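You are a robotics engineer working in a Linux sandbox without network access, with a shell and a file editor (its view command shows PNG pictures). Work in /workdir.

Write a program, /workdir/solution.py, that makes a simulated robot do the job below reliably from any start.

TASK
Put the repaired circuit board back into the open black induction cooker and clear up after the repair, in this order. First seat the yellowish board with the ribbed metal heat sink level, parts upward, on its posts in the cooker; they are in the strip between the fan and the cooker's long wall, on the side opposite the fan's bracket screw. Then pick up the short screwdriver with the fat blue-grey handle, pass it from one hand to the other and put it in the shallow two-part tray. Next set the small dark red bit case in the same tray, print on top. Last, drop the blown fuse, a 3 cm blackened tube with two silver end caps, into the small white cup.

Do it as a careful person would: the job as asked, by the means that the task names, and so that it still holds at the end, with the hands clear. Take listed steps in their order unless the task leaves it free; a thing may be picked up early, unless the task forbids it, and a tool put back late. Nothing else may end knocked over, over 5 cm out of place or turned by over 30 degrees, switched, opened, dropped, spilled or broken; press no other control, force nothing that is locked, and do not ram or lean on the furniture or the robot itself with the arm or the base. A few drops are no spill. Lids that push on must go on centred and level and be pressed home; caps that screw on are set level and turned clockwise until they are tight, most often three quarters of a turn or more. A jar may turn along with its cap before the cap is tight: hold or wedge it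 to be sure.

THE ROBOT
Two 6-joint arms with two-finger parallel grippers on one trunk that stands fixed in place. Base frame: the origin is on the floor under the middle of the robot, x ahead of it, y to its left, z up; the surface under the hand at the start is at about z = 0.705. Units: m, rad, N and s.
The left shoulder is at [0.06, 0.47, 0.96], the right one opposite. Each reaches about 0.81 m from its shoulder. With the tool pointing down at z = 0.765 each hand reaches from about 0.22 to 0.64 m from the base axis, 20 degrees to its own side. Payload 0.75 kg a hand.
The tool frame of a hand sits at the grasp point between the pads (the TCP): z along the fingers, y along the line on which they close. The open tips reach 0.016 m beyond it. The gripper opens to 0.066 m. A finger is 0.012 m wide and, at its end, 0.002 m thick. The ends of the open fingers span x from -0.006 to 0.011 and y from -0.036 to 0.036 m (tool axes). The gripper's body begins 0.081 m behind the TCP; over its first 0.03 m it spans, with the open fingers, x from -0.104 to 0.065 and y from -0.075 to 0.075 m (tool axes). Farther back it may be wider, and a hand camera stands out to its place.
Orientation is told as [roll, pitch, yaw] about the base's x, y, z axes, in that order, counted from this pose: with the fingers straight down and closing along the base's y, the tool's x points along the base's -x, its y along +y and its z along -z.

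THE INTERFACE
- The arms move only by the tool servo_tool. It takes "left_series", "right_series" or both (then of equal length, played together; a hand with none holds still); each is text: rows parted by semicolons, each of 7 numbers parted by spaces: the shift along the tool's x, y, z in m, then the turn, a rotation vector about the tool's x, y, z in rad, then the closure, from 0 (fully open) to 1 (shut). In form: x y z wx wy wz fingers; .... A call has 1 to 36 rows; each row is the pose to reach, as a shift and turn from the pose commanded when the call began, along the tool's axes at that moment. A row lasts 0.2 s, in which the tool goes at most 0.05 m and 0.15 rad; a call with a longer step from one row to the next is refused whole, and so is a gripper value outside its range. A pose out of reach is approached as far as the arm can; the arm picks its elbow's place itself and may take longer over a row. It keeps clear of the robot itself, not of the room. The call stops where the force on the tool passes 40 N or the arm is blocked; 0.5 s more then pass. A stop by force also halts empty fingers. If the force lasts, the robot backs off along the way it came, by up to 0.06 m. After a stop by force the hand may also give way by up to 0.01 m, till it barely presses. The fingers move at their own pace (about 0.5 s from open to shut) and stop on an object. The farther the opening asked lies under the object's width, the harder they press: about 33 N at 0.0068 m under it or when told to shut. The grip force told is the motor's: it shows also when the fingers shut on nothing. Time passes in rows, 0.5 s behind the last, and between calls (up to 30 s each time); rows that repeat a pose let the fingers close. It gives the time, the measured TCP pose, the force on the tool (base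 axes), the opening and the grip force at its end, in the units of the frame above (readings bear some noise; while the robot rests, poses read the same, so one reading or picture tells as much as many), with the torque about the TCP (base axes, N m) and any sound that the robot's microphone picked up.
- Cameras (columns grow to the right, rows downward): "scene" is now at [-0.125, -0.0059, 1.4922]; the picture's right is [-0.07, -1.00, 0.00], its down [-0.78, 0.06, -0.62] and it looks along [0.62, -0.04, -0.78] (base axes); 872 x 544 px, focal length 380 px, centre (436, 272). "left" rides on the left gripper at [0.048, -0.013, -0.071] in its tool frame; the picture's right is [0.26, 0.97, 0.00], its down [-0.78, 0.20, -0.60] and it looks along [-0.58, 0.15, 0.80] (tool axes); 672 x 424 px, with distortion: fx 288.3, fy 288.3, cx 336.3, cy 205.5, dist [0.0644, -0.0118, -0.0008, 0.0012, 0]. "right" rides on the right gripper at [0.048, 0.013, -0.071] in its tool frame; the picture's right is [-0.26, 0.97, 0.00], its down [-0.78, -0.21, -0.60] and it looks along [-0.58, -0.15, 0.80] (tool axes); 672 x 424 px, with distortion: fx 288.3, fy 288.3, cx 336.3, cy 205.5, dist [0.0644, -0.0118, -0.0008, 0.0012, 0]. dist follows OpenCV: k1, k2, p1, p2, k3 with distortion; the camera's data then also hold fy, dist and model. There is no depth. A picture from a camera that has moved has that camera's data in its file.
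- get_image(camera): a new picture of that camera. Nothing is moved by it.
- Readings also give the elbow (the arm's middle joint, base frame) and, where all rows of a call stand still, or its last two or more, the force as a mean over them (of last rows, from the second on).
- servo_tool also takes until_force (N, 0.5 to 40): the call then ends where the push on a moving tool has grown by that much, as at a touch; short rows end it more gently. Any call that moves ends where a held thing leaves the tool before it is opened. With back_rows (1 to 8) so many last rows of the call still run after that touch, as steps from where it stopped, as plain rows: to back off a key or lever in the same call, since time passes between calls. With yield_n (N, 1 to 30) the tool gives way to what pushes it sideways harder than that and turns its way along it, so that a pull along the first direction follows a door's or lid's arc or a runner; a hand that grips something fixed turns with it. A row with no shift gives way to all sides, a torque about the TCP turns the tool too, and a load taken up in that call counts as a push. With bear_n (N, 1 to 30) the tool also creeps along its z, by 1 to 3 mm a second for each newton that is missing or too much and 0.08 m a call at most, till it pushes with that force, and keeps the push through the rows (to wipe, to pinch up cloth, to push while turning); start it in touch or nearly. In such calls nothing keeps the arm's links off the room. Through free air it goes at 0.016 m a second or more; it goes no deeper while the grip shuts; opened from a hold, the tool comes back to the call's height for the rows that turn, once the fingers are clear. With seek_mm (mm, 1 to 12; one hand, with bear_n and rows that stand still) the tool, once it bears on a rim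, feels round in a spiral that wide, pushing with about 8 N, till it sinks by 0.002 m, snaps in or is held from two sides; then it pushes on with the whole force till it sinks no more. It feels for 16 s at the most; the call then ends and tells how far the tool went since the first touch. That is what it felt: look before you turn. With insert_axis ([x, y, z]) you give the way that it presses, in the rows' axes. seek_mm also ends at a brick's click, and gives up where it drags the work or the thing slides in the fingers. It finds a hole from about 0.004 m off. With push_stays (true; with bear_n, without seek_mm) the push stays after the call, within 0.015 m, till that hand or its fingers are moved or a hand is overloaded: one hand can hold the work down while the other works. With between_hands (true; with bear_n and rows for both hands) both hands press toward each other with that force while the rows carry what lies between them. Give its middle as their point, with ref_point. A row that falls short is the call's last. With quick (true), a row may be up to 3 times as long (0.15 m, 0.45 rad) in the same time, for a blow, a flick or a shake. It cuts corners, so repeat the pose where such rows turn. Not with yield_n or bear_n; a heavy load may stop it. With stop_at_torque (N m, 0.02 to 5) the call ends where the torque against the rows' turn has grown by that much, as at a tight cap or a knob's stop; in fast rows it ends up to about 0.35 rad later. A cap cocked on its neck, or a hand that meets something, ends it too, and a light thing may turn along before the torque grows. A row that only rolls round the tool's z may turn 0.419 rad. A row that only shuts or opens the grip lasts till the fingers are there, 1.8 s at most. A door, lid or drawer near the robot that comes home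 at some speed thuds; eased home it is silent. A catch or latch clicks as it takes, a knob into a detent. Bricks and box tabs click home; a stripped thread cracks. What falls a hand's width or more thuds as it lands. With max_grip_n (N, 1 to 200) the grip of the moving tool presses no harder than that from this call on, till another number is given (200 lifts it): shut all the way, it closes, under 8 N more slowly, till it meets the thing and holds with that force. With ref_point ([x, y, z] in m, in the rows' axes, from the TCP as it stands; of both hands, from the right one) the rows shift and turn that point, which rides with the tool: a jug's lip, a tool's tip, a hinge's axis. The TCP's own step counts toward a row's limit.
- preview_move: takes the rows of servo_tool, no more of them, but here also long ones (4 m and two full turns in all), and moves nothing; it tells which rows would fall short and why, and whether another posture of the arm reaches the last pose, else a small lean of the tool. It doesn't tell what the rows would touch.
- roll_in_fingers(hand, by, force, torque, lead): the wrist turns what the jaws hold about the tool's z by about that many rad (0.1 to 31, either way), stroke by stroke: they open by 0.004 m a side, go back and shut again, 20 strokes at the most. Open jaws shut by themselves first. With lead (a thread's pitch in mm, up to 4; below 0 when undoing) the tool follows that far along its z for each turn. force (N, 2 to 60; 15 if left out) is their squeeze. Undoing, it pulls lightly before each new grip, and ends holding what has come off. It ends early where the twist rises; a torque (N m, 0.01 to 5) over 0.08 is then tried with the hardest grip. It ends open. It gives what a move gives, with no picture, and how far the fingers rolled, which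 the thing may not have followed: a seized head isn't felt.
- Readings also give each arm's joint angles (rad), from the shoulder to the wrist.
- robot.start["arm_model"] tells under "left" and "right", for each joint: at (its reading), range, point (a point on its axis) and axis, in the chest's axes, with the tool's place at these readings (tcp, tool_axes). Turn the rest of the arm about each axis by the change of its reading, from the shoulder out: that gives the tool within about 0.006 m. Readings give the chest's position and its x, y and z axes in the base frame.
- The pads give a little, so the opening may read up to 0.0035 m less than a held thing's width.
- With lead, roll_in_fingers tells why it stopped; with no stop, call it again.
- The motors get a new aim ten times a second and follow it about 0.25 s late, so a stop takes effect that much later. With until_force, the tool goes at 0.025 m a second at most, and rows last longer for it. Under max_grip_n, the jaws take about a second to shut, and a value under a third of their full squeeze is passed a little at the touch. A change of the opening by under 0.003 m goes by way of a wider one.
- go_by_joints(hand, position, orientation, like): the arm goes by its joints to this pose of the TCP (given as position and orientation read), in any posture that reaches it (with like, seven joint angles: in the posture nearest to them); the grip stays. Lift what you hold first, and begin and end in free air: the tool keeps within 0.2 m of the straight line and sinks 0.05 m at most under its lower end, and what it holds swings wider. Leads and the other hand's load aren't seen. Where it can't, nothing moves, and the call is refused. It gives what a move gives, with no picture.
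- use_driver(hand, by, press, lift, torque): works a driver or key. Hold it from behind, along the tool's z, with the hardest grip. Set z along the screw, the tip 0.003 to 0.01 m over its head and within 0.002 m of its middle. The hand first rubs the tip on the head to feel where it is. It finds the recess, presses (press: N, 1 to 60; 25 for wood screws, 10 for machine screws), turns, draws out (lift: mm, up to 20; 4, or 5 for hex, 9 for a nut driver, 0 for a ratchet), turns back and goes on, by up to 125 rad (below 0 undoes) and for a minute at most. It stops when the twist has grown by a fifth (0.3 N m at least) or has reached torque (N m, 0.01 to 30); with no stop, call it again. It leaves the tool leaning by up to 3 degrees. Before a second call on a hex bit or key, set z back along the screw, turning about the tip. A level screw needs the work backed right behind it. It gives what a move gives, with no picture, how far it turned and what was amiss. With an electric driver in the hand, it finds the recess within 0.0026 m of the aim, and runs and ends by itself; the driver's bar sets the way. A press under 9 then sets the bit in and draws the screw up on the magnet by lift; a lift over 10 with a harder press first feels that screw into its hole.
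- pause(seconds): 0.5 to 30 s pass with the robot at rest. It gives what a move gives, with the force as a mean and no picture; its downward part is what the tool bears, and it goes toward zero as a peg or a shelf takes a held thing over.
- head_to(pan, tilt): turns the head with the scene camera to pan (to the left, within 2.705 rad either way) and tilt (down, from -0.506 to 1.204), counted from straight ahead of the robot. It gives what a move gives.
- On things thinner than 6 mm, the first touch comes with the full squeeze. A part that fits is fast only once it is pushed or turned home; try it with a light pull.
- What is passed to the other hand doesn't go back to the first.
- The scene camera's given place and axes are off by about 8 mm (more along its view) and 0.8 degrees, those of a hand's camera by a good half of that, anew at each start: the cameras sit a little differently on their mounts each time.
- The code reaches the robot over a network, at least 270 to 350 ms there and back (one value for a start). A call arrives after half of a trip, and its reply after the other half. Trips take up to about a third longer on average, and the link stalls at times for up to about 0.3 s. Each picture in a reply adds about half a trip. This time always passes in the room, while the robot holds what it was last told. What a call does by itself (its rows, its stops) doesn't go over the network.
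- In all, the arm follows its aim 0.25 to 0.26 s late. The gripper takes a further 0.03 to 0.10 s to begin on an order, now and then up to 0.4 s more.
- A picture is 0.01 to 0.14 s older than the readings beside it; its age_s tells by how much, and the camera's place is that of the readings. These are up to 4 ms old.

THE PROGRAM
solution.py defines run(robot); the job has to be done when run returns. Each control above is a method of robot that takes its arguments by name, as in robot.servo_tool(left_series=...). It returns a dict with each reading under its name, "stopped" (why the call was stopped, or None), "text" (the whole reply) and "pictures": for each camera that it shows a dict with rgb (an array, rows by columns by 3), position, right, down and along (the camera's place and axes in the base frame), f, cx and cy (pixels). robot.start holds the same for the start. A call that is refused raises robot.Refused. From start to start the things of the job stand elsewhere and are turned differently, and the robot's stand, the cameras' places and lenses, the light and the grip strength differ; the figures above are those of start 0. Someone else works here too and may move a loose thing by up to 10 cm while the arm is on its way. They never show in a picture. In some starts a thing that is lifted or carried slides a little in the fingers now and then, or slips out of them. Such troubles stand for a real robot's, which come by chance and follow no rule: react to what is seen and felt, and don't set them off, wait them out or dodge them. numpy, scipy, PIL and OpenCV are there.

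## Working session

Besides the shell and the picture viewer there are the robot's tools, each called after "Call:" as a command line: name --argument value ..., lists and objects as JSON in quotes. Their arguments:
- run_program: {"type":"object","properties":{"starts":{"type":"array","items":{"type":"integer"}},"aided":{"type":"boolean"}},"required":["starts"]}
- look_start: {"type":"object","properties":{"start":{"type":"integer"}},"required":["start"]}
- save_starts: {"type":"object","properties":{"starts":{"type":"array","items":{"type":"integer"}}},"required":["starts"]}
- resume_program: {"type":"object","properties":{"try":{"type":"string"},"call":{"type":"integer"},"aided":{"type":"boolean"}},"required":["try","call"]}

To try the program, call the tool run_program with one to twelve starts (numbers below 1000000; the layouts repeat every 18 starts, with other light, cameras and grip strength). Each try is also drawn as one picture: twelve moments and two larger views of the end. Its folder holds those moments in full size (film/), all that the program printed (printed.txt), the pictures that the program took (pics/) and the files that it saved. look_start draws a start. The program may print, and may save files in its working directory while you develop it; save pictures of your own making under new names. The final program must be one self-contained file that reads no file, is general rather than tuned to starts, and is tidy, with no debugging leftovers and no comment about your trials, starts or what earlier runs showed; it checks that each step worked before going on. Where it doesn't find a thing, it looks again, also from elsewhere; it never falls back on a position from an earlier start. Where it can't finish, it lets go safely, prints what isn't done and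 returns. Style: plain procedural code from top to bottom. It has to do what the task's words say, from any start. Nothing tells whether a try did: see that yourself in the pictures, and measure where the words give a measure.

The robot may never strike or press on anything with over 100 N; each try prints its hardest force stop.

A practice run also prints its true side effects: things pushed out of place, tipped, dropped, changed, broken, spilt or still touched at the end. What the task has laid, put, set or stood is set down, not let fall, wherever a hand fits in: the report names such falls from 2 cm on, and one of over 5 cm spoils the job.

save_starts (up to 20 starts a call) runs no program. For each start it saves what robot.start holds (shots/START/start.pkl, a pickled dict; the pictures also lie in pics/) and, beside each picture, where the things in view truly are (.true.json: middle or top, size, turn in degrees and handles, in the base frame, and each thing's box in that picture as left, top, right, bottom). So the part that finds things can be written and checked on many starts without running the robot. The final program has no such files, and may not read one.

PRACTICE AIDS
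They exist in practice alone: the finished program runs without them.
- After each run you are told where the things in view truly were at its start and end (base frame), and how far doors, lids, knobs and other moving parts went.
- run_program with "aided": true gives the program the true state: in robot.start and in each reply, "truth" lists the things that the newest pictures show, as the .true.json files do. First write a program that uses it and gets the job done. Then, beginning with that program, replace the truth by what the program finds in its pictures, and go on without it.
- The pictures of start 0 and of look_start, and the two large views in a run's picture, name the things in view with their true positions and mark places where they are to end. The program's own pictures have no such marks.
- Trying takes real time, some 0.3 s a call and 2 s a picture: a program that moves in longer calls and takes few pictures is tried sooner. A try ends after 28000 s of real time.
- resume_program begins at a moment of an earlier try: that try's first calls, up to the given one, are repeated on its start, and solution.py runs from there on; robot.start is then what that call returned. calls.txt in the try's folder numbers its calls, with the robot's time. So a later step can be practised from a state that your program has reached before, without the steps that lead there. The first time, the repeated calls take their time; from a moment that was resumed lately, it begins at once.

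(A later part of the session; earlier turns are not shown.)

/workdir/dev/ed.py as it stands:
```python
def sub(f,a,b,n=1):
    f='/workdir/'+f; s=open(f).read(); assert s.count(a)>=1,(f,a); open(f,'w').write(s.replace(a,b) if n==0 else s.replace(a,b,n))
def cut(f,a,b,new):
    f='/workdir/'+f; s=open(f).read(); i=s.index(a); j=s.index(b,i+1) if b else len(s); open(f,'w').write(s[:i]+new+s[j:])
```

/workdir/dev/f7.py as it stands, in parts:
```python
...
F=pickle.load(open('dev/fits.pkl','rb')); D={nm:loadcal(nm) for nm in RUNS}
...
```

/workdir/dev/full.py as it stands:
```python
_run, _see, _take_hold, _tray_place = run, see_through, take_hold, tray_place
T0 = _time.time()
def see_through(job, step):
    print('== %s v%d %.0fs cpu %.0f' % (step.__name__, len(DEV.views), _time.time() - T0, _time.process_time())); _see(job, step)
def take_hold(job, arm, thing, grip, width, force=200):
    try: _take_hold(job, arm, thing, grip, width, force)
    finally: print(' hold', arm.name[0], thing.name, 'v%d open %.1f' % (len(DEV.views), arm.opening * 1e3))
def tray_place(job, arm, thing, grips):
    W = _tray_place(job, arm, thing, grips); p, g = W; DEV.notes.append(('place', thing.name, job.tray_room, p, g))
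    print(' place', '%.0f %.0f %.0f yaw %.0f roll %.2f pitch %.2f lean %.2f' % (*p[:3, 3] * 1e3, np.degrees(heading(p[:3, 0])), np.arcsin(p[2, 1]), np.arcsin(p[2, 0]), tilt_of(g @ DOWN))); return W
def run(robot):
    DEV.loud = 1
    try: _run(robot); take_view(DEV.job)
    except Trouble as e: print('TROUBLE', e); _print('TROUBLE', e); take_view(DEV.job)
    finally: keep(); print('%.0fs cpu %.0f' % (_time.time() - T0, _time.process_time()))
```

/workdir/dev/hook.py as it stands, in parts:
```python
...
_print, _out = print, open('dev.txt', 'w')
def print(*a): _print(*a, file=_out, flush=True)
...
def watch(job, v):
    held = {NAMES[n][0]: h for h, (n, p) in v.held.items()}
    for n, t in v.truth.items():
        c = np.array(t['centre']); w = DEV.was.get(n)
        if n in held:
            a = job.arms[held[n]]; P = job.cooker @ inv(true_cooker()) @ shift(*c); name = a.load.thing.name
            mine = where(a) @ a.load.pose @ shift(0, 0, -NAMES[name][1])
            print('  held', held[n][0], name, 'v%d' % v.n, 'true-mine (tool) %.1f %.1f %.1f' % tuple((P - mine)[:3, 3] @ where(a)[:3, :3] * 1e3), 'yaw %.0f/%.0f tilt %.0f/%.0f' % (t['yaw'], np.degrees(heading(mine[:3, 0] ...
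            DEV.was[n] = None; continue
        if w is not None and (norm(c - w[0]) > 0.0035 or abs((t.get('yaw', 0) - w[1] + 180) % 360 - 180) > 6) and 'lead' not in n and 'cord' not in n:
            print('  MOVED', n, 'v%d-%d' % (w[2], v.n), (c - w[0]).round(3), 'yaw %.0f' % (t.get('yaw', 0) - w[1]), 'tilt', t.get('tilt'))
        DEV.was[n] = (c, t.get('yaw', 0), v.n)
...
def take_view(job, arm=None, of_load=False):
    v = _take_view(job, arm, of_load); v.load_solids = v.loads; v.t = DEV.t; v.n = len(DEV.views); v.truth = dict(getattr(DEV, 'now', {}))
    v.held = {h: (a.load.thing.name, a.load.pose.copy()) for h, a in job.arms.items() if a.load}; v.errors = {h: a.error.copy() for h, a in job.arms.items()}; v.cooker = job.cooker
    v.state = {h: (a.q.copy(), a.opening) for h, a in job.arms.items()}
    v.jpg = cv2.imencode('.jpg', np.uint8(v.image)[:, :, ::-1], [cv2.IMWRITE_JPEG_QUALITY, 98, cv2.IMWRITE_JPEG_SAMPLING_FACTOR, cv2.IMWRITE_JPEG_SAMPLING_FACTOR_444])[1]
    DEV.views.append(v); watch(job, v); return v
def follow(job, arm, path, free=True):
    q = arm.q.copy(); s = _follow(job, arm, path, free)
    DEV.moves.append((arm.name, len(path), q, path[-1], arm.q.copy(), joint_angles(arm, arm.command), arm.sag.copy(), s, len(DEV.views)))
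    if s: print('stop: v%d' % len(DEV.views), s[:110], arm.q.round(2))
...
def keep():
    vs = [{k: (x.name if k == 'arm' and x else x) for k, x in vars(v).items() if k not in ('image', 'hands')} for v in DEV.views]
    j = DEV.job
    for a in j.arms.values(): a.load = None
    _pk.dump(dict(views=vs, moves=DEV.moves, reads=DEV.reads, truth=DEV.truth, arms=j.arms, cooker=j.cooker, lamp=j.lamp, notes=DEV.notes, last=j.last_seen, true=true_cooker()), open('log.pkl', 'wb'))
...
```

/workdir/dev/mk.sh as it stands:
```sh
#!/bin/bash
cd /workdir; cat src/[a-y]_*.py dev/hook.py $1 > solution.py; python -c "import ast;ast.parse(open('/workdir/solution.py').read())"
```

```bash
cd /workdir; python - <<'E'
exec(open('/workdir/dev/ed.py').read())
sub('dev/hook.py',"        c = np.array(t['centre']); w =","        if 'centre' not in t or n in ('stiff wire offcut', 'capacitor'): continue\n        c = np.array(t['centre']); w =")
sub('dev/hook.py',"DEV.views.append(v); watch(job, v); return v","DEV.views.append(v)\n    try: watch(job, v)\n    except Exception as e: print('watch failed', repr(e))\n    return v")
sub('dev/full.py',"    finally: keep();","    except Exception:\n        import traceback; print(traceback.format_exc()); _print('CRASH', traceback.format_exc()[-300:])\n    finally: keep();")
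E
python -m pyflakes --version 2>&1 | head -1
cat > dev/names.py <<'E'
"""undefined global names and call arity check"""
import ast,builtins,sys,glob,symtable
src=open(sys.argv[1]).read() if len(sys.argv)>1 else ''.join(open(f).read() for f in sorted(glob.glob('/workdir/src/[a-y]_*.py')))
top=symtable.symtable(src,'s','exec'); G={s.get_name() for s in top.get_symbols() if s.is_assigned() or s.is_imported() or s.is_namespace()}; used=set()
def walk(t):
    for s in t.get_symbols():
        if s.is_referenced() and (s.is_global() or t is top):
            used.add(s.get_name())
            if s.get_name() not in G and not hasattr(builtins,s.get_name()): print('undefined',s.get_name(),'in',t.get_name())
    for c in t.get_children(): walk(c)
walk(top); print('unused:',sorted(G-used-{'run'}))
tree=ast.parse(src); F={n.name:n for n in tree.body if isinstance(n,ast.FunctionDef)}
for n in ast.walk(tree):
    if isinstance(n,ast.Call) and isinstance(n.func,ast.Name) and n.func.id in F and not any(isinstance(a,ast.Starred) for a in n.args):
        a=F[n.func.id].args; names=[x.arg for x in a.args]; kw=[k.arg for k in n.keywords if k.arg]
        if (len(n.args)>len(names) and not a.vararg) or any(k not in names+[x.arg for x in a.kwonlyargs] for k in kw if not a.kwarg) or any(x not in kw for x in names[len(n.args):len(names)-len(a.defaults)]): print('arity',n.func.id,n.lineno)
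print('long lines:',[i+1 for i,l in enumerate(src.split('\n')) if len(l)>120][:20])
E
python dev/names.py; dev/mk.sh dev/full.py; python dev/names.py solution.py | grep -v "long\|unused"
```

```text
python3.13: No module named pyflakes
unused: []
long lines: [590, 669, 1075]
```

Call:
run_program --starts '[108,112,114,116,119,125]' --aided true

```text
start 108: the program ran to its end; ended at 904 s after 339 calls; force stops 1, the hardest at 40 N; side effects: cable scrap was pushed out of place; picture: runs/012_start108/film.png
truly, at the start (base frame, m): cooker circuit board middle [0.446, -0.029, 0.756], turned -116.0 degrees; cooker's board posts top [0.491, 0.015, 0.715], turned -88.0 degrees; stubby screwdriver middle [0.372, 0.218, 0.717], turned -90.0 degrees; sorting tray middle [0.45, -0.23, 0.716], turned -90.0 degrees; dark red bit case middle [0.349, -0.221, 0.713], turned -18.0 degrees; blackened fuse middle [0.38, 0.139, 0.716], turned -90.0 degrees; parts washing cup middle [0.59, 0.19, 0.73], turned -90.0 degrees; lamp shade middle [0.605, -0.242, 1.047], turned to -0.0 degrees (shut -25.0, open 25.0); red-tipped tester probe middle [0.338, -0.123, 0.716], turned 3.0 degrees; black-tipped tester probe middle [0.336, -0.11, 0.716], turned 3.0 degrees; flat steel bar middle [0.312, -0.122, 0.708], turned -178.0 degrees; red tester lead middle [0.426, -0.312, 0.732]; black tester lead middle [0.411, -0.323, 0.732]; cooker fan rotor middle [0.381, 0.016, 0.718], turned to -0.0 degrees (shut 0.0, open 360.0); fan motor middle [0.289, -0.32, 0.726], turned -70.0 degrees; round steel tube middle [0.443, -0.344, 0.716], turned -2.0 degrees
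truly, at the end (base frame, m): cooker circuit board middle [0.493, 0.016, 0.728], turned -88.0 degrees; cooker's board posts top [0.491, 0.015, 0.715], turned -88.0 degrees; stubby screwdriver middle [0.452, -0.189, 0.717], turned 151.0 degrees; sorting tray middle [0.45, -0.23, 0.716], turned -90.0 degrees; dark red bit case middle [0.451, -0.265, 0.719], turned -20.0 degrees; blackened fuse middle [0.591, 0.193, 0.712], turned -19.0 degrees; parts washing cup middle [0.59, 0.19, 0.73], turned -90.0 degrees; cooker mains cord middle [0.292, 0.37, 0.752]; stiff wire offcut middle [0.316, 0.375, 0.755], turned -5.0 degrees; stiff wire offcut middle [0.329, 0.379, 0.757], turned 53.0 degrees; stiff wire offcut middle [0.307, 0.398, 0.753], turned -9.0 degrees; stiff wire offcut middle [0.311, 0.393, 0.747], turned 128.0 degrees; turntable motor middle [0.326, 0.415, 0.757], turned -81.0 degrees; relay middle [0.312, 0.365, 0.74], turned -103.0 degrees; bridge rectifier middle [0.281, 0.389, 0.734], turned -119.0 degrees; fan motor middle [0.289, -0.32, 0.726], turned -70.0 degrees
truly, parts that move: lamp shade turns from -25 (shut) to 25 (open) degrees: -0 at the start, -0 to -0 on the way, -0 at the end; cooker fan rotor turns from 0 (shut) to 360 (open) degrees: -0 at the start, -0 to -0 on the way, -0 at the end; digital multimeter dial turns from 0 (shut) to 135 (open) degrees: -0 at the start, -0 to -0 on the way, -0 at the end; torch switch slides from 0 (shut) to 5 (open) mm: 0 at the start, 0 to 0 on the way, 0 at the end; small fan rotor turns from 0 (shut) to 360 (open) degrees: 0 at the start, -0.2 to 0 on the way, -0.2 at the end

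start 112: the program ran to its end; ended at 520 s after 170 calls; force stops 0; side effects: red offcut was pushed out of place; scriber was pushed out of place; white lead was pushed out of place; flat bar was pushed out of place; torch was pushed out of place; cooker was pushed out of place; picture: runs/012_start112/film.png
truly, at the start (base frame, m): cooker circuit board middle [0.496, -0.029, 0.756], turned -116.0 degrees; stubby screwdriver middle [0.421, 0.218, 0.717], turned -90.0 degrees; sorting tray middle [0.606, -0.195, 0.716], turned -3.0 degrees; dark red bit case middle [0.452, -0.253, 0.713], turned 25.0 degrees; blackened fuse middle [0.43, 0.139, 0.716], turned -90.0 degrees; parts washing cup middle [0.64, 0.19, 0.73], turned -90.0 degrees; fan bracket screw middle [0.367, 0.023, 0.729], turned -88.0 degrees; induction cooker base middle [0.448, 0.084, 0.725], turned -88.0 degrees; cooker fan rotor middle [0.431, 0.016, 0.718], turned to -0.0 degrees (shut 0.0, open 360.0); red-tipped tester probe middle [0.388, -0.123, 0.716], turned 3.0 degrees; black-tipped tester probe middle [0.386, -0.11, 0.716], turned 3.0 degrees; red meter probe middle [0.369, 0.305, 0.71], turned 176.0 degrees; digital multimeter dial middle [0.503, 0.317, 0.743], turned to -0.0 degrees (shut 0.0, open 135.0); flat steel bar middle [0.362, -0.122, 0.708], turned -178.0 degrees; black meter probe middle [0.374, 0.314, 0.71], turned 174.0 degrees; stiff wire offcut middle [0.366, 0.375, 0.755], turned -5.0 degrees
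truly, at the end (base frame, m): cooker circuit board middle [0.674, -0.118, 0.728], turned -75.0 degrees; cooker's board posts top [0.671, -0.118, 0.715], turned -77.0 degrees; stubby screwdriver middle [0.518, 0.037, 0.783], turned 86.0 degrees; sorting tray middle [0.659, -0.288, 0.716], turned 13.0 degrees; dark red bit case middle [0.45, -0.294, 0.713], turned 11.0 degrees; parts washing cup middle [0.692, 0.208, 0.73], turned -25.0 degrees; induction cooker base middle [0.566, -0.069, 0.725], turned -77.0 degrees; fan bracket screw middle [0.499, -0.145, 0.729], turned -77.0 degrees; cooker fan rotor middle [0.563, -0.139, 0.718], turned to 0.3 degrees (shut 0.0, open 360.0); white rag middle [0.703, 0.061, 0.718]; orange torch middle [0.725, -0.06, 0.719], turned -79.0 degrees; torch switch middle [0.726, -0.068, 0.733], slid to 0.0 (shut 0.0, open 0.005); stiff wire offcut middle [0.366, 0.375, 0.755], turned -4.0 degrees; cooker mains cord middle [0.395, 0.219, 0.737]; stiff wire offcut middle [0.357, 0.398, 0.753], turned -8.0 degrees; bridge rectifier middle [0.33, 0.389, 0.734], turned -119.0 degrees
truly, parts that move: cooker fan rotor turns from 0 (shut) to 360 (open) degrees: -0 at the start, -0 to 0.3 on the way, 0.3 at the end; digital multimeter dial turns from 0 (shut) to 135 (open) degrees: -0 at the start, -0 to -0 on the way, -0 at the end; torch switch slides from 0 (shut) to 5 (open) mm: 0 at the start, 0 to 0 on the way, 0 at the end; lamp switch slides from 0 (shut) to 8 (open) mm: 8 at the start, 8 to 8 on the way, 8 at the end
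TROUBLE the tray was not found

start 114: the program ran to its end; ended at 817 s after 286 calls; force stops 1, the hardest at 40 N; side effects: orange meter was pushed out of place; cable scrap was pushed out of place; picture: runs/012_start114/film.png
truly, at the start (base frame, m): cooker circuit board middle [0.546, -0.079, 0.756], turned -116.0 degrees; stubby screwdriver middle [0.472, 0.168, 0.717], turned -90.0 degrees; sorting tray middle [0.55, -0.28, 0.716], turned -90.0 degrees; dark red bit case middle [0.432, -0.235, 0.713], turned 64.0 degrees; blackened fuse middle [0.48, 0.089, 0.716], turned -90.0 degrees; parts washing cup middle [0.69, 0.14, 0.73], turned -90.0 degrees; fan bracket screw middle [0.417, -0.027, 0.729], turned -88.0 degrees; induction cooker base middle [0.498, 0.033, 0.725], turned -88.0 degrees; red meter probe middle [0.419, 0.255, 0.71], turned 176.0 degrees; black meter probe middle [0.424, 0.263, 0.71], turned 174.0 degrees; cooker mains cord middle [0.392, 0.32, 0.752]; stiff wire offcut middle [0.416, 0.325, 0.755], turned -5.0 degrees; cooker fan rotor middle [0.481, -0.034, 0.718], turned to -0.0 degrees (shut 0.0, open 360.0); relay middle [0.412, 0.315, 0.74], turned -103.0 degrees; stiff wire offcut middle [0.429, 0.329, 0.757], turned 53.0 degrees; capacitor middle [0.442, 0.315, 0.737], turned 105.0 degrees
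truly, at the end (base frame, m): cooker circuit board middle [0.587, -0.04, 0.728], turned -88.0 degrees; cooker's board posts top [0.586, -0.041, 0.715], turned -88.0 degrees; stubby screwdriver middle [0.554, -0.238, 0.717], turned 28.0 degrees; sorting tray middle [0.548, -0.28, 0.716], turned -91.0 degrees; dark red bit case middle [0.543, -0.315, 0.719], turned -9.0 degrees; blackened fuse middle [0.36, -0.066, 0.708], turned -84.0 degrees; parts washing cup middle [0.69, 0.14, 0.73], turned -90.0 degrees; stiff wire offcut middle [0.661, 0.045, 0.707], turned -90.0 degrees; induction cooker base middle [0.494, 0.028, 0.725], turned -88.0 degrees; digital multimeter middle [0.623, 0.258, 0.728], turned 68.0 degrees; white rag middle [0.707, 0.021, 0.711]; red meter lead middle [0.577, 0.319, 0.766]; cooker fan rotor middle [0.476, -0.04, 0.718], turned to -0.2 degrees (shut 0.0, open 360.0); red meter probe middle [0.419, 0.255, 0.71], turned 176.0 degrees; black meter probe middle [0.424, 0.264, 0.71], turned 174.0 degrees; black meter lead middle [0.531, 0.349, 0.773]
truly, parts that move: cooker fan rotor turns from 0 (shut) to 360 (open) degrees: -0 at the start, -0.2 to -0 on the way, -0.2 at the end; lamp shade turns from -25 (shut) to 25 (open) degrees: -0 at the start, -0 to -0 on the way, -0 at the end; digital multimeter dial turns from 0 (shut) to 135 (open) degrees: -0 at the start, -0 to -0 on the way, -0 at the end; torch switch slides from 0 (shut) to 5 (open) mm: 0 at the start, 0 to 0 on the way, 0 at the end; clamp meter jaw lever turns from 0 (shut) to 24 (open) degrees: -0 at the start, -0 to -0 on the way, -0 at the end; small fan rotor turns from 0 (shut) to 360 (open) degrees: 0 at the start, 0 to 0 on the way, 0 at the end; needle multimeter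 dial turns from 0 (shut) to 80 (open) degrees: 0 at the start, 0 to 0 on the way, 0 at the end
CRASH ", line 1219, in see_through
    if step(job):
       ~~~~^^^^^
  File "solution.py", line 1189, in bin_fuse
    grip = min((grip for grip in grips if workable(job, arm, pose @ grip)),
               key=lambda grip: abs(joints_for(arm, pose @ grip)[5]))
ValueError: min() iterable argument is empty

start 116: the program ran to its end; ended at 629 s after 265 calls; force stops 0; side effects: none; picture: runs/012_start116/film.png
truly, at the start (base frame, m): cooker circuit board middle [0.546, 0.021, 0.756], turned -116.0 degrees; cooker's board posts top [0.591, 0.065, 0.715], turned -88.0 degrees; stubby screwdriver middle [0.472, 0.268, 0.717], turned -90.0 degrees; sorting tray middle [0.573, -0.144, 0.716], turned 88.0 degrees; dark red bit case middle [0.428, -0.133, 0.713], turned 18.0 degrees; blackened fuse middle [0.48, 0.189, 0.716], turned -90.0 degrees; parts washing cup middle [0.69, 0.24, 0.73], turned -90.0 degrees; stiff wire offcut middle [0.416, 0.425, 0.755], turned -5.0 degrees; cooker mains cord middle [0.392, 0.42, 0.752]; stiff wire offcut middle [0.429, 0.429, 0.757], turned 53.0 degrees; digital multimeter dial middle [0.553, 0.367, 0.743], turned to -0.0 degrees (shut 0.0, open 135.0); red meter probe middle [0.419, 0.355, 0.71], turned 176.0 degrees; relay middle [0.412, 0.415, 0.74], turned -103.0 degrees; capacitor middle [0.442, 0.415, 0.737], turned 105.0 degrees; black meter probe middle [0.424, 0.363, 0.71], turned 174.0 degrees; red meter lead middle [0.539, 0.432, 0.77]
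truly, at the end (base frame, m): cooker circuit board middle [0.592, 0.065, 0.728], turned -89.0 degrees; cooker's board posts top [0.591, 0.064, 0.715], turned -88.0 degrees; stubby screwdriver middle [0.575, -0.1, 0.717], turned 19.0 degrees; sorting tray middle [0.572, -0.144, 0.716], turned 89.0 degrees; dark red bit case middle [0.569, -0.181, 0.716], turned -23.0 degrees; blackened fuse middle [0.688, 0.247, 0.712], turned -22.0 degrees; parts washing cup middle [0.687, 0.239, 0.73], turned -91.0 degrees; cooker mains cord middle [0.392, 0.42, 0.752]; stiff wire offcut middle [0.416, 0.425, 0.755], turned -5.0 degrees; stiff wire offcut middle [0.407, 0.448, 0.753], turned -9.0 degrees; relay middle [0.412, 0.415, 0.74], turned -103.0 degrees; stiff wire offcut middle [0.411, 0.443, 0.747], turned 128.0 degrees; fan motor middle [0.389, -0.27, 0.726], turned -70.0 degrees; stiff wire offcut middle [0.429, 0.429, 0.757], turned 53.0 degrees; turntable motor middle [0.426, 0.465, 0.757], turned -81.0 degrees; red biscuit tin middle [0.413, 0.443, 0.737], turned -90.0 degrees
truly, parts that move: digital multimeter dial turns from 0 (shut) to 135 (open) degrees: -0 at the start, -0 to -0 on the way, -0 at the end; cooker fan rotor turns from 0 (shut) to 360 (open) degrees: -0 at the start, -0 to -0 on the way, 0 at the end; torch switch slides from 0 (shut) to 5 (open) mm: 0 at the start, 0 to 0 on the way, 0 at the end; clamp meter jaw lever turns from 0 (shut) to 24 (open) degrees: -0 at the start, -0 to -0 on the way, -0 at the end; lamp shade turns from -25 (shut) to 25 (open) degrees: -0 at the start, -0 to -0 on the way, -0 at the end; lamp switch slides from 0 (shut) to 8 (open) mm: 8 at the start, 8 to 8 on the way, 8 at the end; small fan rotor turns from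 0 (shut) to 360 (open) degrees: 0 at the start, 0 to 0 on the way, 0 at the end

start 119: the program ran to its end; ended at 1046 s after 329 calls; force stops 5, the hardest at 40 N; side effects: bit case tipped; bit case was dropped, not set down; dark red bit case was let fall 9 cm into its place; picture: runs/012_start119/film.png
truly, at the start (base frame, m): cooker circuit board middle [0.496, -0.079, 0.756], turned -116.0 degrees; cooker's board posts top [0.541, -0.035, 0.715], turned -88.0 degrees; stubby screwdriver middle [0.422, 0.168, 0.717], turned -90.0 degrees; sorting tray middle [0.513, -0.287, 0.716], turned -6.0 degrees; dark red bit case middle [0.347, -0.247, 0.713], turned 56.0 degrees; blackened fuse middle [0.43, 0.089, 0.716], turned -90.0 degrees; parts washing cup middle [0.642, 0.121, 0.73], turned 172.0 degrees; lamp shade middle [0.655, -0.292, 1.047], turned to -0.0 degrees (shut -25.0, open 25.0); fan bracket screw middle [0.367, -0.027, 0.729], turned -88.0 degrees; induction cooker base middle [0.448, 0.034, 0.725], turned -88.0 degrees; cooker fan rotor middle [0.431, -0.034, 0.718], turned to -0.0 degrees (shut 0.0, open 360.0); red meter probe middle [0.369, 0.255, 0.71], turned 176.0 degrees; black meter probe middle [0.374, 0.263, 0.71], turned 174.0 degrees; cooker mains cord middle [0.342, 0.32, 0.752]; red tester lead middle [0.477, -0.362, 0.733]; stiff wire offcut middle [0.366, 0.325, 0.755], turned -5.0 degrees
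truly, at the end (base frame, m): cooker circuit board middle [0.544, -0.014, 0.728], turned -87.0 degrees; cooker's board posts top [0.542, -0.013, 0.715], turned -87.0 degrees; stubby screwdriver middle [0.554, -0.291, 0.717], turned 64.0 degrees; sorting tray middle [0.512, -0.286, 0.716], turned -6.0 degrees; dark red bit case middle [0.462, -0.082, 0.724], turned 9.0 degrees; blackened fuse middle [0.43, 0.105, 0.714], turned -90.0 degrees; parts washing cup middle [0.642, 0.121, 0.73], turned 172.0 degrees; torch switch middle [0.639, -0.096, 0.733], slid to 0.0 (shut 0.0, open 0.005); orange torch middle [0.645, -0.09, 0.719], turned -135.0 degrees; white rag middle [0.657, 0.021, 0.711]; stiff wire offcut middle [0.611, 0.045, 0.707], turned -90.0 degrees; clamp meter jaw lever middle [0.757, -0.022, 0.795], turned to -0.0 degrees (shut 0.0, open 24.0); steel tweezers middle [0.74, -0.12, 0.707], turned -52.0 degrees; cooker fan rotor middle [0.432, -0.014, 0.718], turned to 0.3 degrees (shut 0.0, open 360.0); spare circuit board middle [0.763, 0.004, 0.714], turned -90.0 degrees; steel scriber middle [0.754, -0.164, 0.707], turned -55.0 degrees
truly, parts that move: lamp shade turns from -25 (shut) to 25 (open) degrees: -0 at the start, -0 to -0 on the way, -0 at the end; cooker fan rotor turns from 0 (shut) to 360 (open) degrees: -0 at the start, -0 to 0.3 on the way, 0.3 at the end; digital multimeter dial turns from 0 (shut) to 135 (open) degrees: -0 at the start, -0 to -0 on the way, -0 at the end; torch switch slides from 0 (shut) to 5 (open) mm: 0 at the start, 0 to 0 on the way, 0 at the end; lamp switch slides from 0 (shut) to 8 (open) mm: 8 at the start, 8 to 8 on the way, 8 at the end; clamp meter jaw lever turns from 0 (shut) to 24 (open) degrees: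 -0 at the start, -0 to -0 on the way, -0 at the end
TROUBLE the bit case was not found

start 125: the program ran to its end; ended at 703 s after 271 calls; force stops 0; side effects: wash cup was pushed out of place; wash cup is still touched; picture: runs/012_start125/film.png
truly, at the start (base frame, m): cooker circuit board middle [0.496, 0.021, 0.756], turned -116.0 degrees; cooker's board posts top [0.541, 0.065, 0.715], turned -88.0 degrees; stubby screwdriver middle [0.421, 0.268, 0.717], turned -90.0 degrees; sorting tray middle [0.561, -0.162, 0.716], turned -102.0 degrees; dark red bit case middle [0.458, -0.132, 0.713], turned -101.0 degrees; blackened fuse middle [0.43, 0.189, 0.716], turned -90.0 degrees; parts washing cup middle [0.64, 0.24, 0.73], turned -90.0 degrees; digital multimeter dial middle [0.503, 0.367, 0.743], turned to -0.0 degrees (shut 0.0, open 135.0); induction cooker base middle [0.448, 0.134, 0.725], turned -88.0 degrees; red meter lead middle [0.489, 0.432, 0.77]; digital multimeter middle [0.519, 0.383, 0.743], turned 6.0 degrees; stiff wire offcut middle [0.366, 0.425, 0.755], turned -5.0 degrees; red meter probe middle [0.369, 0.355, 0.71], turned 176.0 degrees; fan bracket screw middle [0.367, 0.073, 0.729], turned -88.0 degrees; stiff wire offcut middle [0.379, 0.429, 0.757], turned 53.0 degrees; black meter probe middle [0.374, 0.364, 0.71], turned 174.0 degrees
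truly, at the end (base frame, m): cooker circuit board middle [0.542, 0.065, 0.728], turned -88.0 degrees; cooker's board posts top [0.541, 0.065, 0.715], turned -88.0 degrees; stubby screwdriver middle [0.552, -0.193, 0.717], turned 9.0 degrees; sorting tray middle [0.56, -0.163, 0.716], turned -102.0 degrees; dark red bit case middle [0.563, -0.125, 0.716], turned -32.0 degrees; blackened fuse middle [0.232, 0.345, 0.939], turned -4.0 degrees; parts washing cup middle [0.238, 0.348, 0.957], turned -56.0 degrees; cooker mains cord middle [0.342, 0.42, 0.752]; stiff wire offcut middle [0.366, 0.425, 0.755], turned -5.0 degrees; relay middle [0.362, 0.415, 0.74], turned -103.0 degrees; stiff wire offcut middle [0.379, 0.429, 0.757], turned 53.0 degrees; stiff wire offcut middle [0.361, 0.443, 0.747], turned 128.0 degrees; fan motor middle [0.339, -0.269, 0.726], turned -70.0 degrees; red biscuit tin middle [0.363, 0.443, 0.737], turned -90.0 degrees; red meter probe middle [0.369, 0.355, 0.71], turned 176.0 degrees; copper wire spool middle [0.363, 0.442, 0.72], turned -90.0 degrees
truly, parts that move: digital multimeter dial turns from 0 (shut) to 135 (open) degrees: -0 at the start, -0 to -0 on the way, -0 at the end; cooker fan rotor turns from 0 (shut) to 360 (open) degrees: -0 at the start, -0 to -0 on the way, 0 at the end; torch switch slides from 0 (shut) to 5 (open) mm: 0 at the start, 0 to 0 on the way, 0 at the end; clamp meter jaw lever turns from 0 (shut) to 24 (open) degrees: -0 at the start, -0 to -0 on the way, -0 at the end; lamp shade turns from -25 (shut) to 25 (open) degrees: -0 at the start, -0 to -0 on the way, -0 at the end; lamp switch slides from 0 (shut) to 8 (open) mm: 8 at the start, 8 to 8 on the way, 8 at the end; small fan rotor turns from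 0 (shut) to 360 (open) degrees: 0 at the start, 0 to 0 on the way, 0 at the end
```

```bash
cd /workdir; for s in 112 119; do echo "#### $s"; grep -v "fit " runs/012_start$s/dev.txt | cut -c1-150 | head -70; done
```

```text
#### 112
== seat_board v15 188s cpu 31
 hold r board v19 open 26.4
  held r board v19 true-mine (tool) 2.5 -0.6 5.7 yaw -88/-88 tilt 0/0
  held r board v20 true-mine (tool) 3.0 -0.6 5.0 yaw -88/-88 tilt 1/0
  held r board v21 true-mine (tool) 2.2 -0.2 5.5 yaw -88/-88 tilt 4/0
  held r board v22 true-mine (tool) 0.1 0.1 3.7 yaw -87/-88 tilt 4/0
== stow_screwdriver v25 336s cpu 58
 place 37 -2 -2 yaw -100 roll 0.60 pitch 0.00 lean 0.00
 hold l screwdriver v31 open 17.1
  held l screwdriver v31 true-mine (tool) -0.5 -0.9 0.6 yaw -89/-89 tilt 3/3
  held l screwdriver v32 true-mine (tool) -0.0 -0.6 -0.2 yaw -90/-90 tilt 1/1
  held l screwdriver v33 true-mine (tool) 0.4 -1.2 0.5 yaw 8/9 tilt 66/66
  held l screwdriver v34 true-mine (tool) 0.4 -0.2 0.9 yaw 8/9 tilt 66/66
  held l screwdriver v35 true-mine (tool) -0.1 -0.8 0.1 yaw 8/9 tilt 66/65
  held l screwdriver v36 true-mine (tool) -0.1 -0.8 0.1 yaw 8/9 tilt 66/65
 hold r screwdriver v37 open 19.4
  held r screwdriver v37 true-mine (tool) 0.5 0.4 -1.9 yaw 9/9 tilt 65/66
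 place 37 -2 -2 yaw -100 roll 0.60 pitch 0.00 lean 0.00
  MOVED cooker circuit board v37-38 [ 0.132 -0.132  0.   ] yaw 14 tilt 0
  held r screwdriver v38 true-mine (tool) 7.0 2.4 14.0 yaw -79/-103 tilt 94/35
  MOVED sorting tray v37-38 [ 0.053 -0.092  0.   ] yaw 16 tilt 0
  MOVED dark red bit case v37-38 [-0.002 -0.041  0.   ] yaw -14 tilt 0
  MOVED blackened fuse v37-38 [ 0.109 -0.161  0.   ] yaw 10 tilt 13
  MOVED parts washing cup v37-38 [0.052 0.018 0.   ] yaw 65 tilt 0
  MOVED cooker fan rotor v37-38 [ 0.132 -0.154  0.   ] yaw 0 tilt None
  MOVED induction cooker base v37-38 [ 0.118 -0.153  0.   ] yaw 11 tilt 0
  MOVED torch switch v36-38 [ 0.089 -0.022  0.   ] yaw 0 tilt None
  MOVED fan bracket screw v37-38 [ 0.132 -0.167  0.   ] yaw 11 tilt 0
  MOVED orange torch v25-38 [ 0.082 -0.02   0.   ] yaw 57 tilt 2
  MOVED steel tweezers v21-38 [ 0.011 -0.003  0.   ] yaw -15 tilt 0
  MOVED wooden mallet v26-38 [-0.033 -0.002 -0.001] yaw -33 tilt 1
  held r screwdriver v39 true-mine (tool) 7.3 -1.5 12.4 yaw 33/40 tilt 133/9
  MOVED black-tipped tester probe v37-39 [ 0.004 -0.106  0.   ] yaw -39 tilt 2
  MOVED red-tipped tester probe v37-39 [-0.003 -0.102  0.   ] yaw -41 tilt 1
  MOVED flat steel bar v37-39 [ 0.001 -0.096  0.   ] yaw 332 tilt 0
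  held r screwdriver v40 true-mine (tool) 7.5 -0.4 13.5 yaw 35/41 tilt 132/9
  held r screwdriver v41 true-mine (tool) 8.9 -0.9 13.4 yaw 69/75 tilt 135/12
  held r screwdriver v42 true-mine (tool) 8.3 -0.4 12.4 yaw 71/75 tilt 136/19
  held r screwdriver v43 true-mine (tool) 9.7 -2.0 12.6 yaw 60/57 tilt 123/8
  held r screwdriver v44 true-mine (tool) 9.7 -0.9 14.4 yaw 70/75 tilt 134/12
  held r screwdriver v45 true-mine (tool) 9.6 -0.5 13.1 yaw 62/56 tilt 123/17
  held r screwdriver v46 true-mine (tool) 8.8 0.0 13.2 yaw 83/96 tilt 151/31
  held r screwdriver v47 true-mine (tool) 8.1 -2.4 14.3 yaw 5/6 tilt 124/0
  held r screwdriver v48 true-mine (tool) 6.8 -1.8 13.4 yaw 25/22 tilt 125/13
  held r screwdriver v49 true-mine (tool) 8.3 0.0 14.1 yaw 82/94 tilt 148/24
  MOVED white rag v22-49 [ 0.046 -0.01   0.007] yaw 0 tilt None
  held r screwdriver v50 true-mine (tool) 8.7 -1.8 14.3 yaw 41/46 tilt 132/8
  held r screwdriver v51 true-mine (tool) 7.9 -1.1 13.9 yaw 41/46 tilt 132/8
  held r screwdriver v52 true-mine (tool) 8.3 -0.3 13.9 yaw 60/63 tilt 133/12
  held r screwdriver v53 true-mine (tool) 9.3 0.1 13.3 yaw 90/98 tilt 136/12
  held r screwdriver v54 true-mine (tool) 10.2 -1.0 13.2 yaw 65/63 tilt 124/8
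  held r screwdriver v55 true-mine (tool) 8.4 -0.6 13.5 yaw 81/80 tilt 127/9
  held r screwdriver v56 true-mine (tool) 9.8 0.7 12.9 yaw 81/81 tilt 127/9
  held r screwdriver v57 true-mine (tool) 8.6 0.8 13.9 yaw 91/100 tilt 145/28
  held r screwdriver v58 true-mine (tool) 10.3 -1.9 14.6 yaw 45/46 tilt 124/0
  held r screwdriver v59 true-mine (tool) 8.1 -1.2 14.4 yaw 63/63 tilt 124/0
  held r screwdriver v60 true-mine (tool) 7.7 -1.1 14.4 yaw 86/100 tilt 148/24
TROUBLE the tray was not found
  held r screwdriver v61 true-mine (tool) 6.5 -1.5 13.7 yaw 86/100 tilt 148/24
1097s cpu 226
#### 119
== seat_board v15 149s cpu 29
 hold r board v19 open 26.6
  held r board v19 true-mine (tool) 0.1 0.4 3.7 yaw -88/-87 tilt 1/0
  held r board v20 true-mine (tool) -0.7 0.7 1.6 yaw -88/-88 tilt 1/0
  held r board v21 true-mine (tool) -0.3 0.4 1.3 yaw -88/-87 tilt 0/0
  held r board v22 true-mine (tool) -0.3 -0.0 0.8 yaw -88/-88 tilt 0/0
== stow_screwdriver v25 293s cpu 56
 place 41 2 -5 yaw 70 roll -0.15 pitch 0.00 lean 0.30
 hold l screwdriver v31 open 17.2
  held l screwdriver v31 true-mine (tool) 2.8 -0.3 -0.1 yaw -86/-90 tilt 3/2
  held l screwdriver v32 true-mine (tool) 2.8 -0.8 -0.6 yaw -91/-90 tilt 21/3
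  held l screwdriver v33 true-mine (tool) 4.7 0.2 2.2 yaw 32/9 tilt 68/66
  held l screwdriver v34 true-mine (tool) 4.7 0.2 2.2 yaw 32/9 tilt 68/66
  held l screwdriver v35 true-mine (tool) 4.5 0.1 2.5 yaw 32/9 tilt 68/65
  held l screwdriver v36 true-mine (tool) 4.3 0.5 1.6 yaw 32/9 tilt 68/65
 hold r screwdriver v37 open 19.4
  held r screwdriver v37 true-mine (tool) 1.5 1.4 -0.9 yaw 13/9 tilt 66/66
 place 41 2 -5 yaw 70 roll -0.15 pitch 0.00 lean 0.30
  held r screwdriver v38 true-mine (tool) 1.3 -2.4 0.8 yaw 65/64 tilt 139/8
  held r screwdriver v39 true-mine (tool) 0.7 -1.8 1.4 yaw 63/62 tilt 140/8
  held r screwdriver v40 true-mine (tool) 0.8 -1.7 1.1 yaw 63/62 tilt 140/8
== stow_case v44 570s cpu 110
 place -37 6 -3 yaw 80 roll 0.00 pitch 0.00 lean 0.24
 hold r bit case v50 open 28.8
  held r bit case v50 true-mine (tool) 3.2 -2.4 -4.8 yaw 57/57 tilt 1/1
 place -37 6 -3 yaw 80 roll 0.00 pitch 0.00 lean 0.24
  held r bit case v51 true-mine (tool) 2.3 -3.2 -4.5 yaw 74/74 tilt 1/1
  held r bit case v52 true-mine (tool) 1.1 -1.8 -4.7 yaw 23/23 tilt 14/14
  held r bit case v53 true-mine (tool) 4.2 -1.8 -5.0 yaw 74/74 tilt 14/14
  held r bit case v54 true-mine (tool) 1.5 -1.3 -3.8 yaw 23/23 tilt 14/14
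  held r bit case v55 true-mine (tool) 4.6 -1.7 -4.3 yaw 74/74 tilt 13/13
  held r bit case v56 true-mine (tool) 4.1 -1.6 -1.7 yaw 90/90 tilt 18/17
stop: v57 stopped in row 3 (right hand): the force on the tool passed its limit at 40 N (the readings are from after the [ 1.08  1.12  0.61 -0.07  1.1
stop: v57 stopped in row 4 (right hand): the force on the tool passed its limit at 40 N (the readings are from after the [ 1.04  1.09  0.64 -0.02  1.1
  held r bit case v57 true-mine (tool) 6.3 -0.7 -2.6 yaw 58/58 tilt 8/8
  held r bit case v58 true-mine (tool) 3.7 -0.9 -1.9 yaw 23/24 tilt 5/5
  held r bit case v59 true-mine (tool) 4.5 -1.4 -1.4 yaw 56/57 tilt 2/3
  held r bit case v60 true-mine (tool) 4.3 -1.0 -3.2 yaw 58/58 tilt 7/7
  held r bit case v61 true-mine (tool) 4.3 -0.7 -1.5 yaw 90/91 tilt 10/10
  held r bit case v62 true-mine (tool) 3.5 -0.7 -1.7 yaw 6/6 tilt 13/14
  held r bit case v63 true-mine (tool) 4.2 -2.4 -1.7 yaw 74/74 tilt 12/13
  held r bit case v64 true-mine (tool) 2.8 -0.4 -0.7 yaw 22/22 tilt 6/7
  held r bit case v65 true-mine (tool) 5.7 -2.5 2.4 yaw 74/74 tilt 10/14
  held r bit case v66 true-mine (tool) 4.0 -1.0 7.1 yaw 75/74 tilt 17/14
  held r bit case v67 true-mine (tool) 5.3 -2.1 6.2 yaw 46/46 tilt 9/14
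  held r bit case v68 true-mine (tool) 2.6 0.2 6.3 yaw -7/-7 tilt 8/9
Starting the step again: the bit case slipped out of the right hand.
 place -37 6 -3 yaw 80 roll 0.00 pitch 0.00 lean 0.24
  MOVED cooker circuit board v73-74 [0.003 0.005 0.   ] yaw 0 tilt 0
  MOVED cooker fan rotor v73-74 [ 0.003  0.004 -0.001] yaw 0 tilt None
  MOVED fan bracket screw v73-74 [0.003 0.003 0.   ] yaw 1 tilt 0
stop: v75 stopped in row 3 (right hand): the force on the tool passed its limit at 40 N (the readings are from after the [ 0.6   0.84  1.38 -0.12  0.7
 hold r bit case v75 open 29.3
  MOVED cooker circuit board v74-75 [-0.002  0.016  0.   ] yaw 1 tilt 0
  held r bit case v75 true-mine (tool) -0.8 -0.4 -3.7 yaw 5/5 tilt 0/1
  MOVED blackened fuse v74-75 [-0.001  0.013  0.   ] yaw 0 tilt 13
  MOVED cooker fan rotor v74-75 [-0.002  0.016  0.001] yaw 0 tilt None
  MOVED fan bracket screw v74-75 [-0.002  0.016  0.   ] yaw 0 tilt 0
 place -37 6 -3 yaw 80 roll 0.00 pitch 0.00 lean 0.24
  held r bit case v76 true-mine (tool) 1.5 -2.6 -3.4 yaw 74/74 tilt 1/1
  held r bit case v77 true-mine (tool) -0.4 -1.1 -1.1 yaw 23/23 tilt 14/14
  held r bit case v78 true-mine (tool) 3.5 -2.3 1.4 yaw 74/74 tilt 14/14
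  held r bit case v79 true-mine (tool) 0.0 -1.7 1.9 yaw 23/23 tilt 14/14
  held r bit case v80 true-mine (tool) 3.6 -1.0 1.8 yaw 74/74 tilt 14/14
  held r bit case v81 true-mine (tool) 1.9 -1.1 1.1 yaw 58/58 tilt 9/8
  MOVED induction cooker base v66-81 [0.001 0.02  0.   ] yaw 1 tilt 0
  held r bit case v82 true-mine (tool) 0.8 -1.5 1.4 yaw 90/90 tilt 17/18
  held r bit case v83 true-mine (tool) 0.8 -1.4 1.0 yaw 23/24 tilt 5/5
  held r bit case v84 true-mine (tool) 1.9 -1.7 1.8 yaw 57/57 tilt 3/3
  held r bit case v85 true-mine (tool) 2.7 -0.7 -0.1 yaw 58/59 tilt 8/7
```

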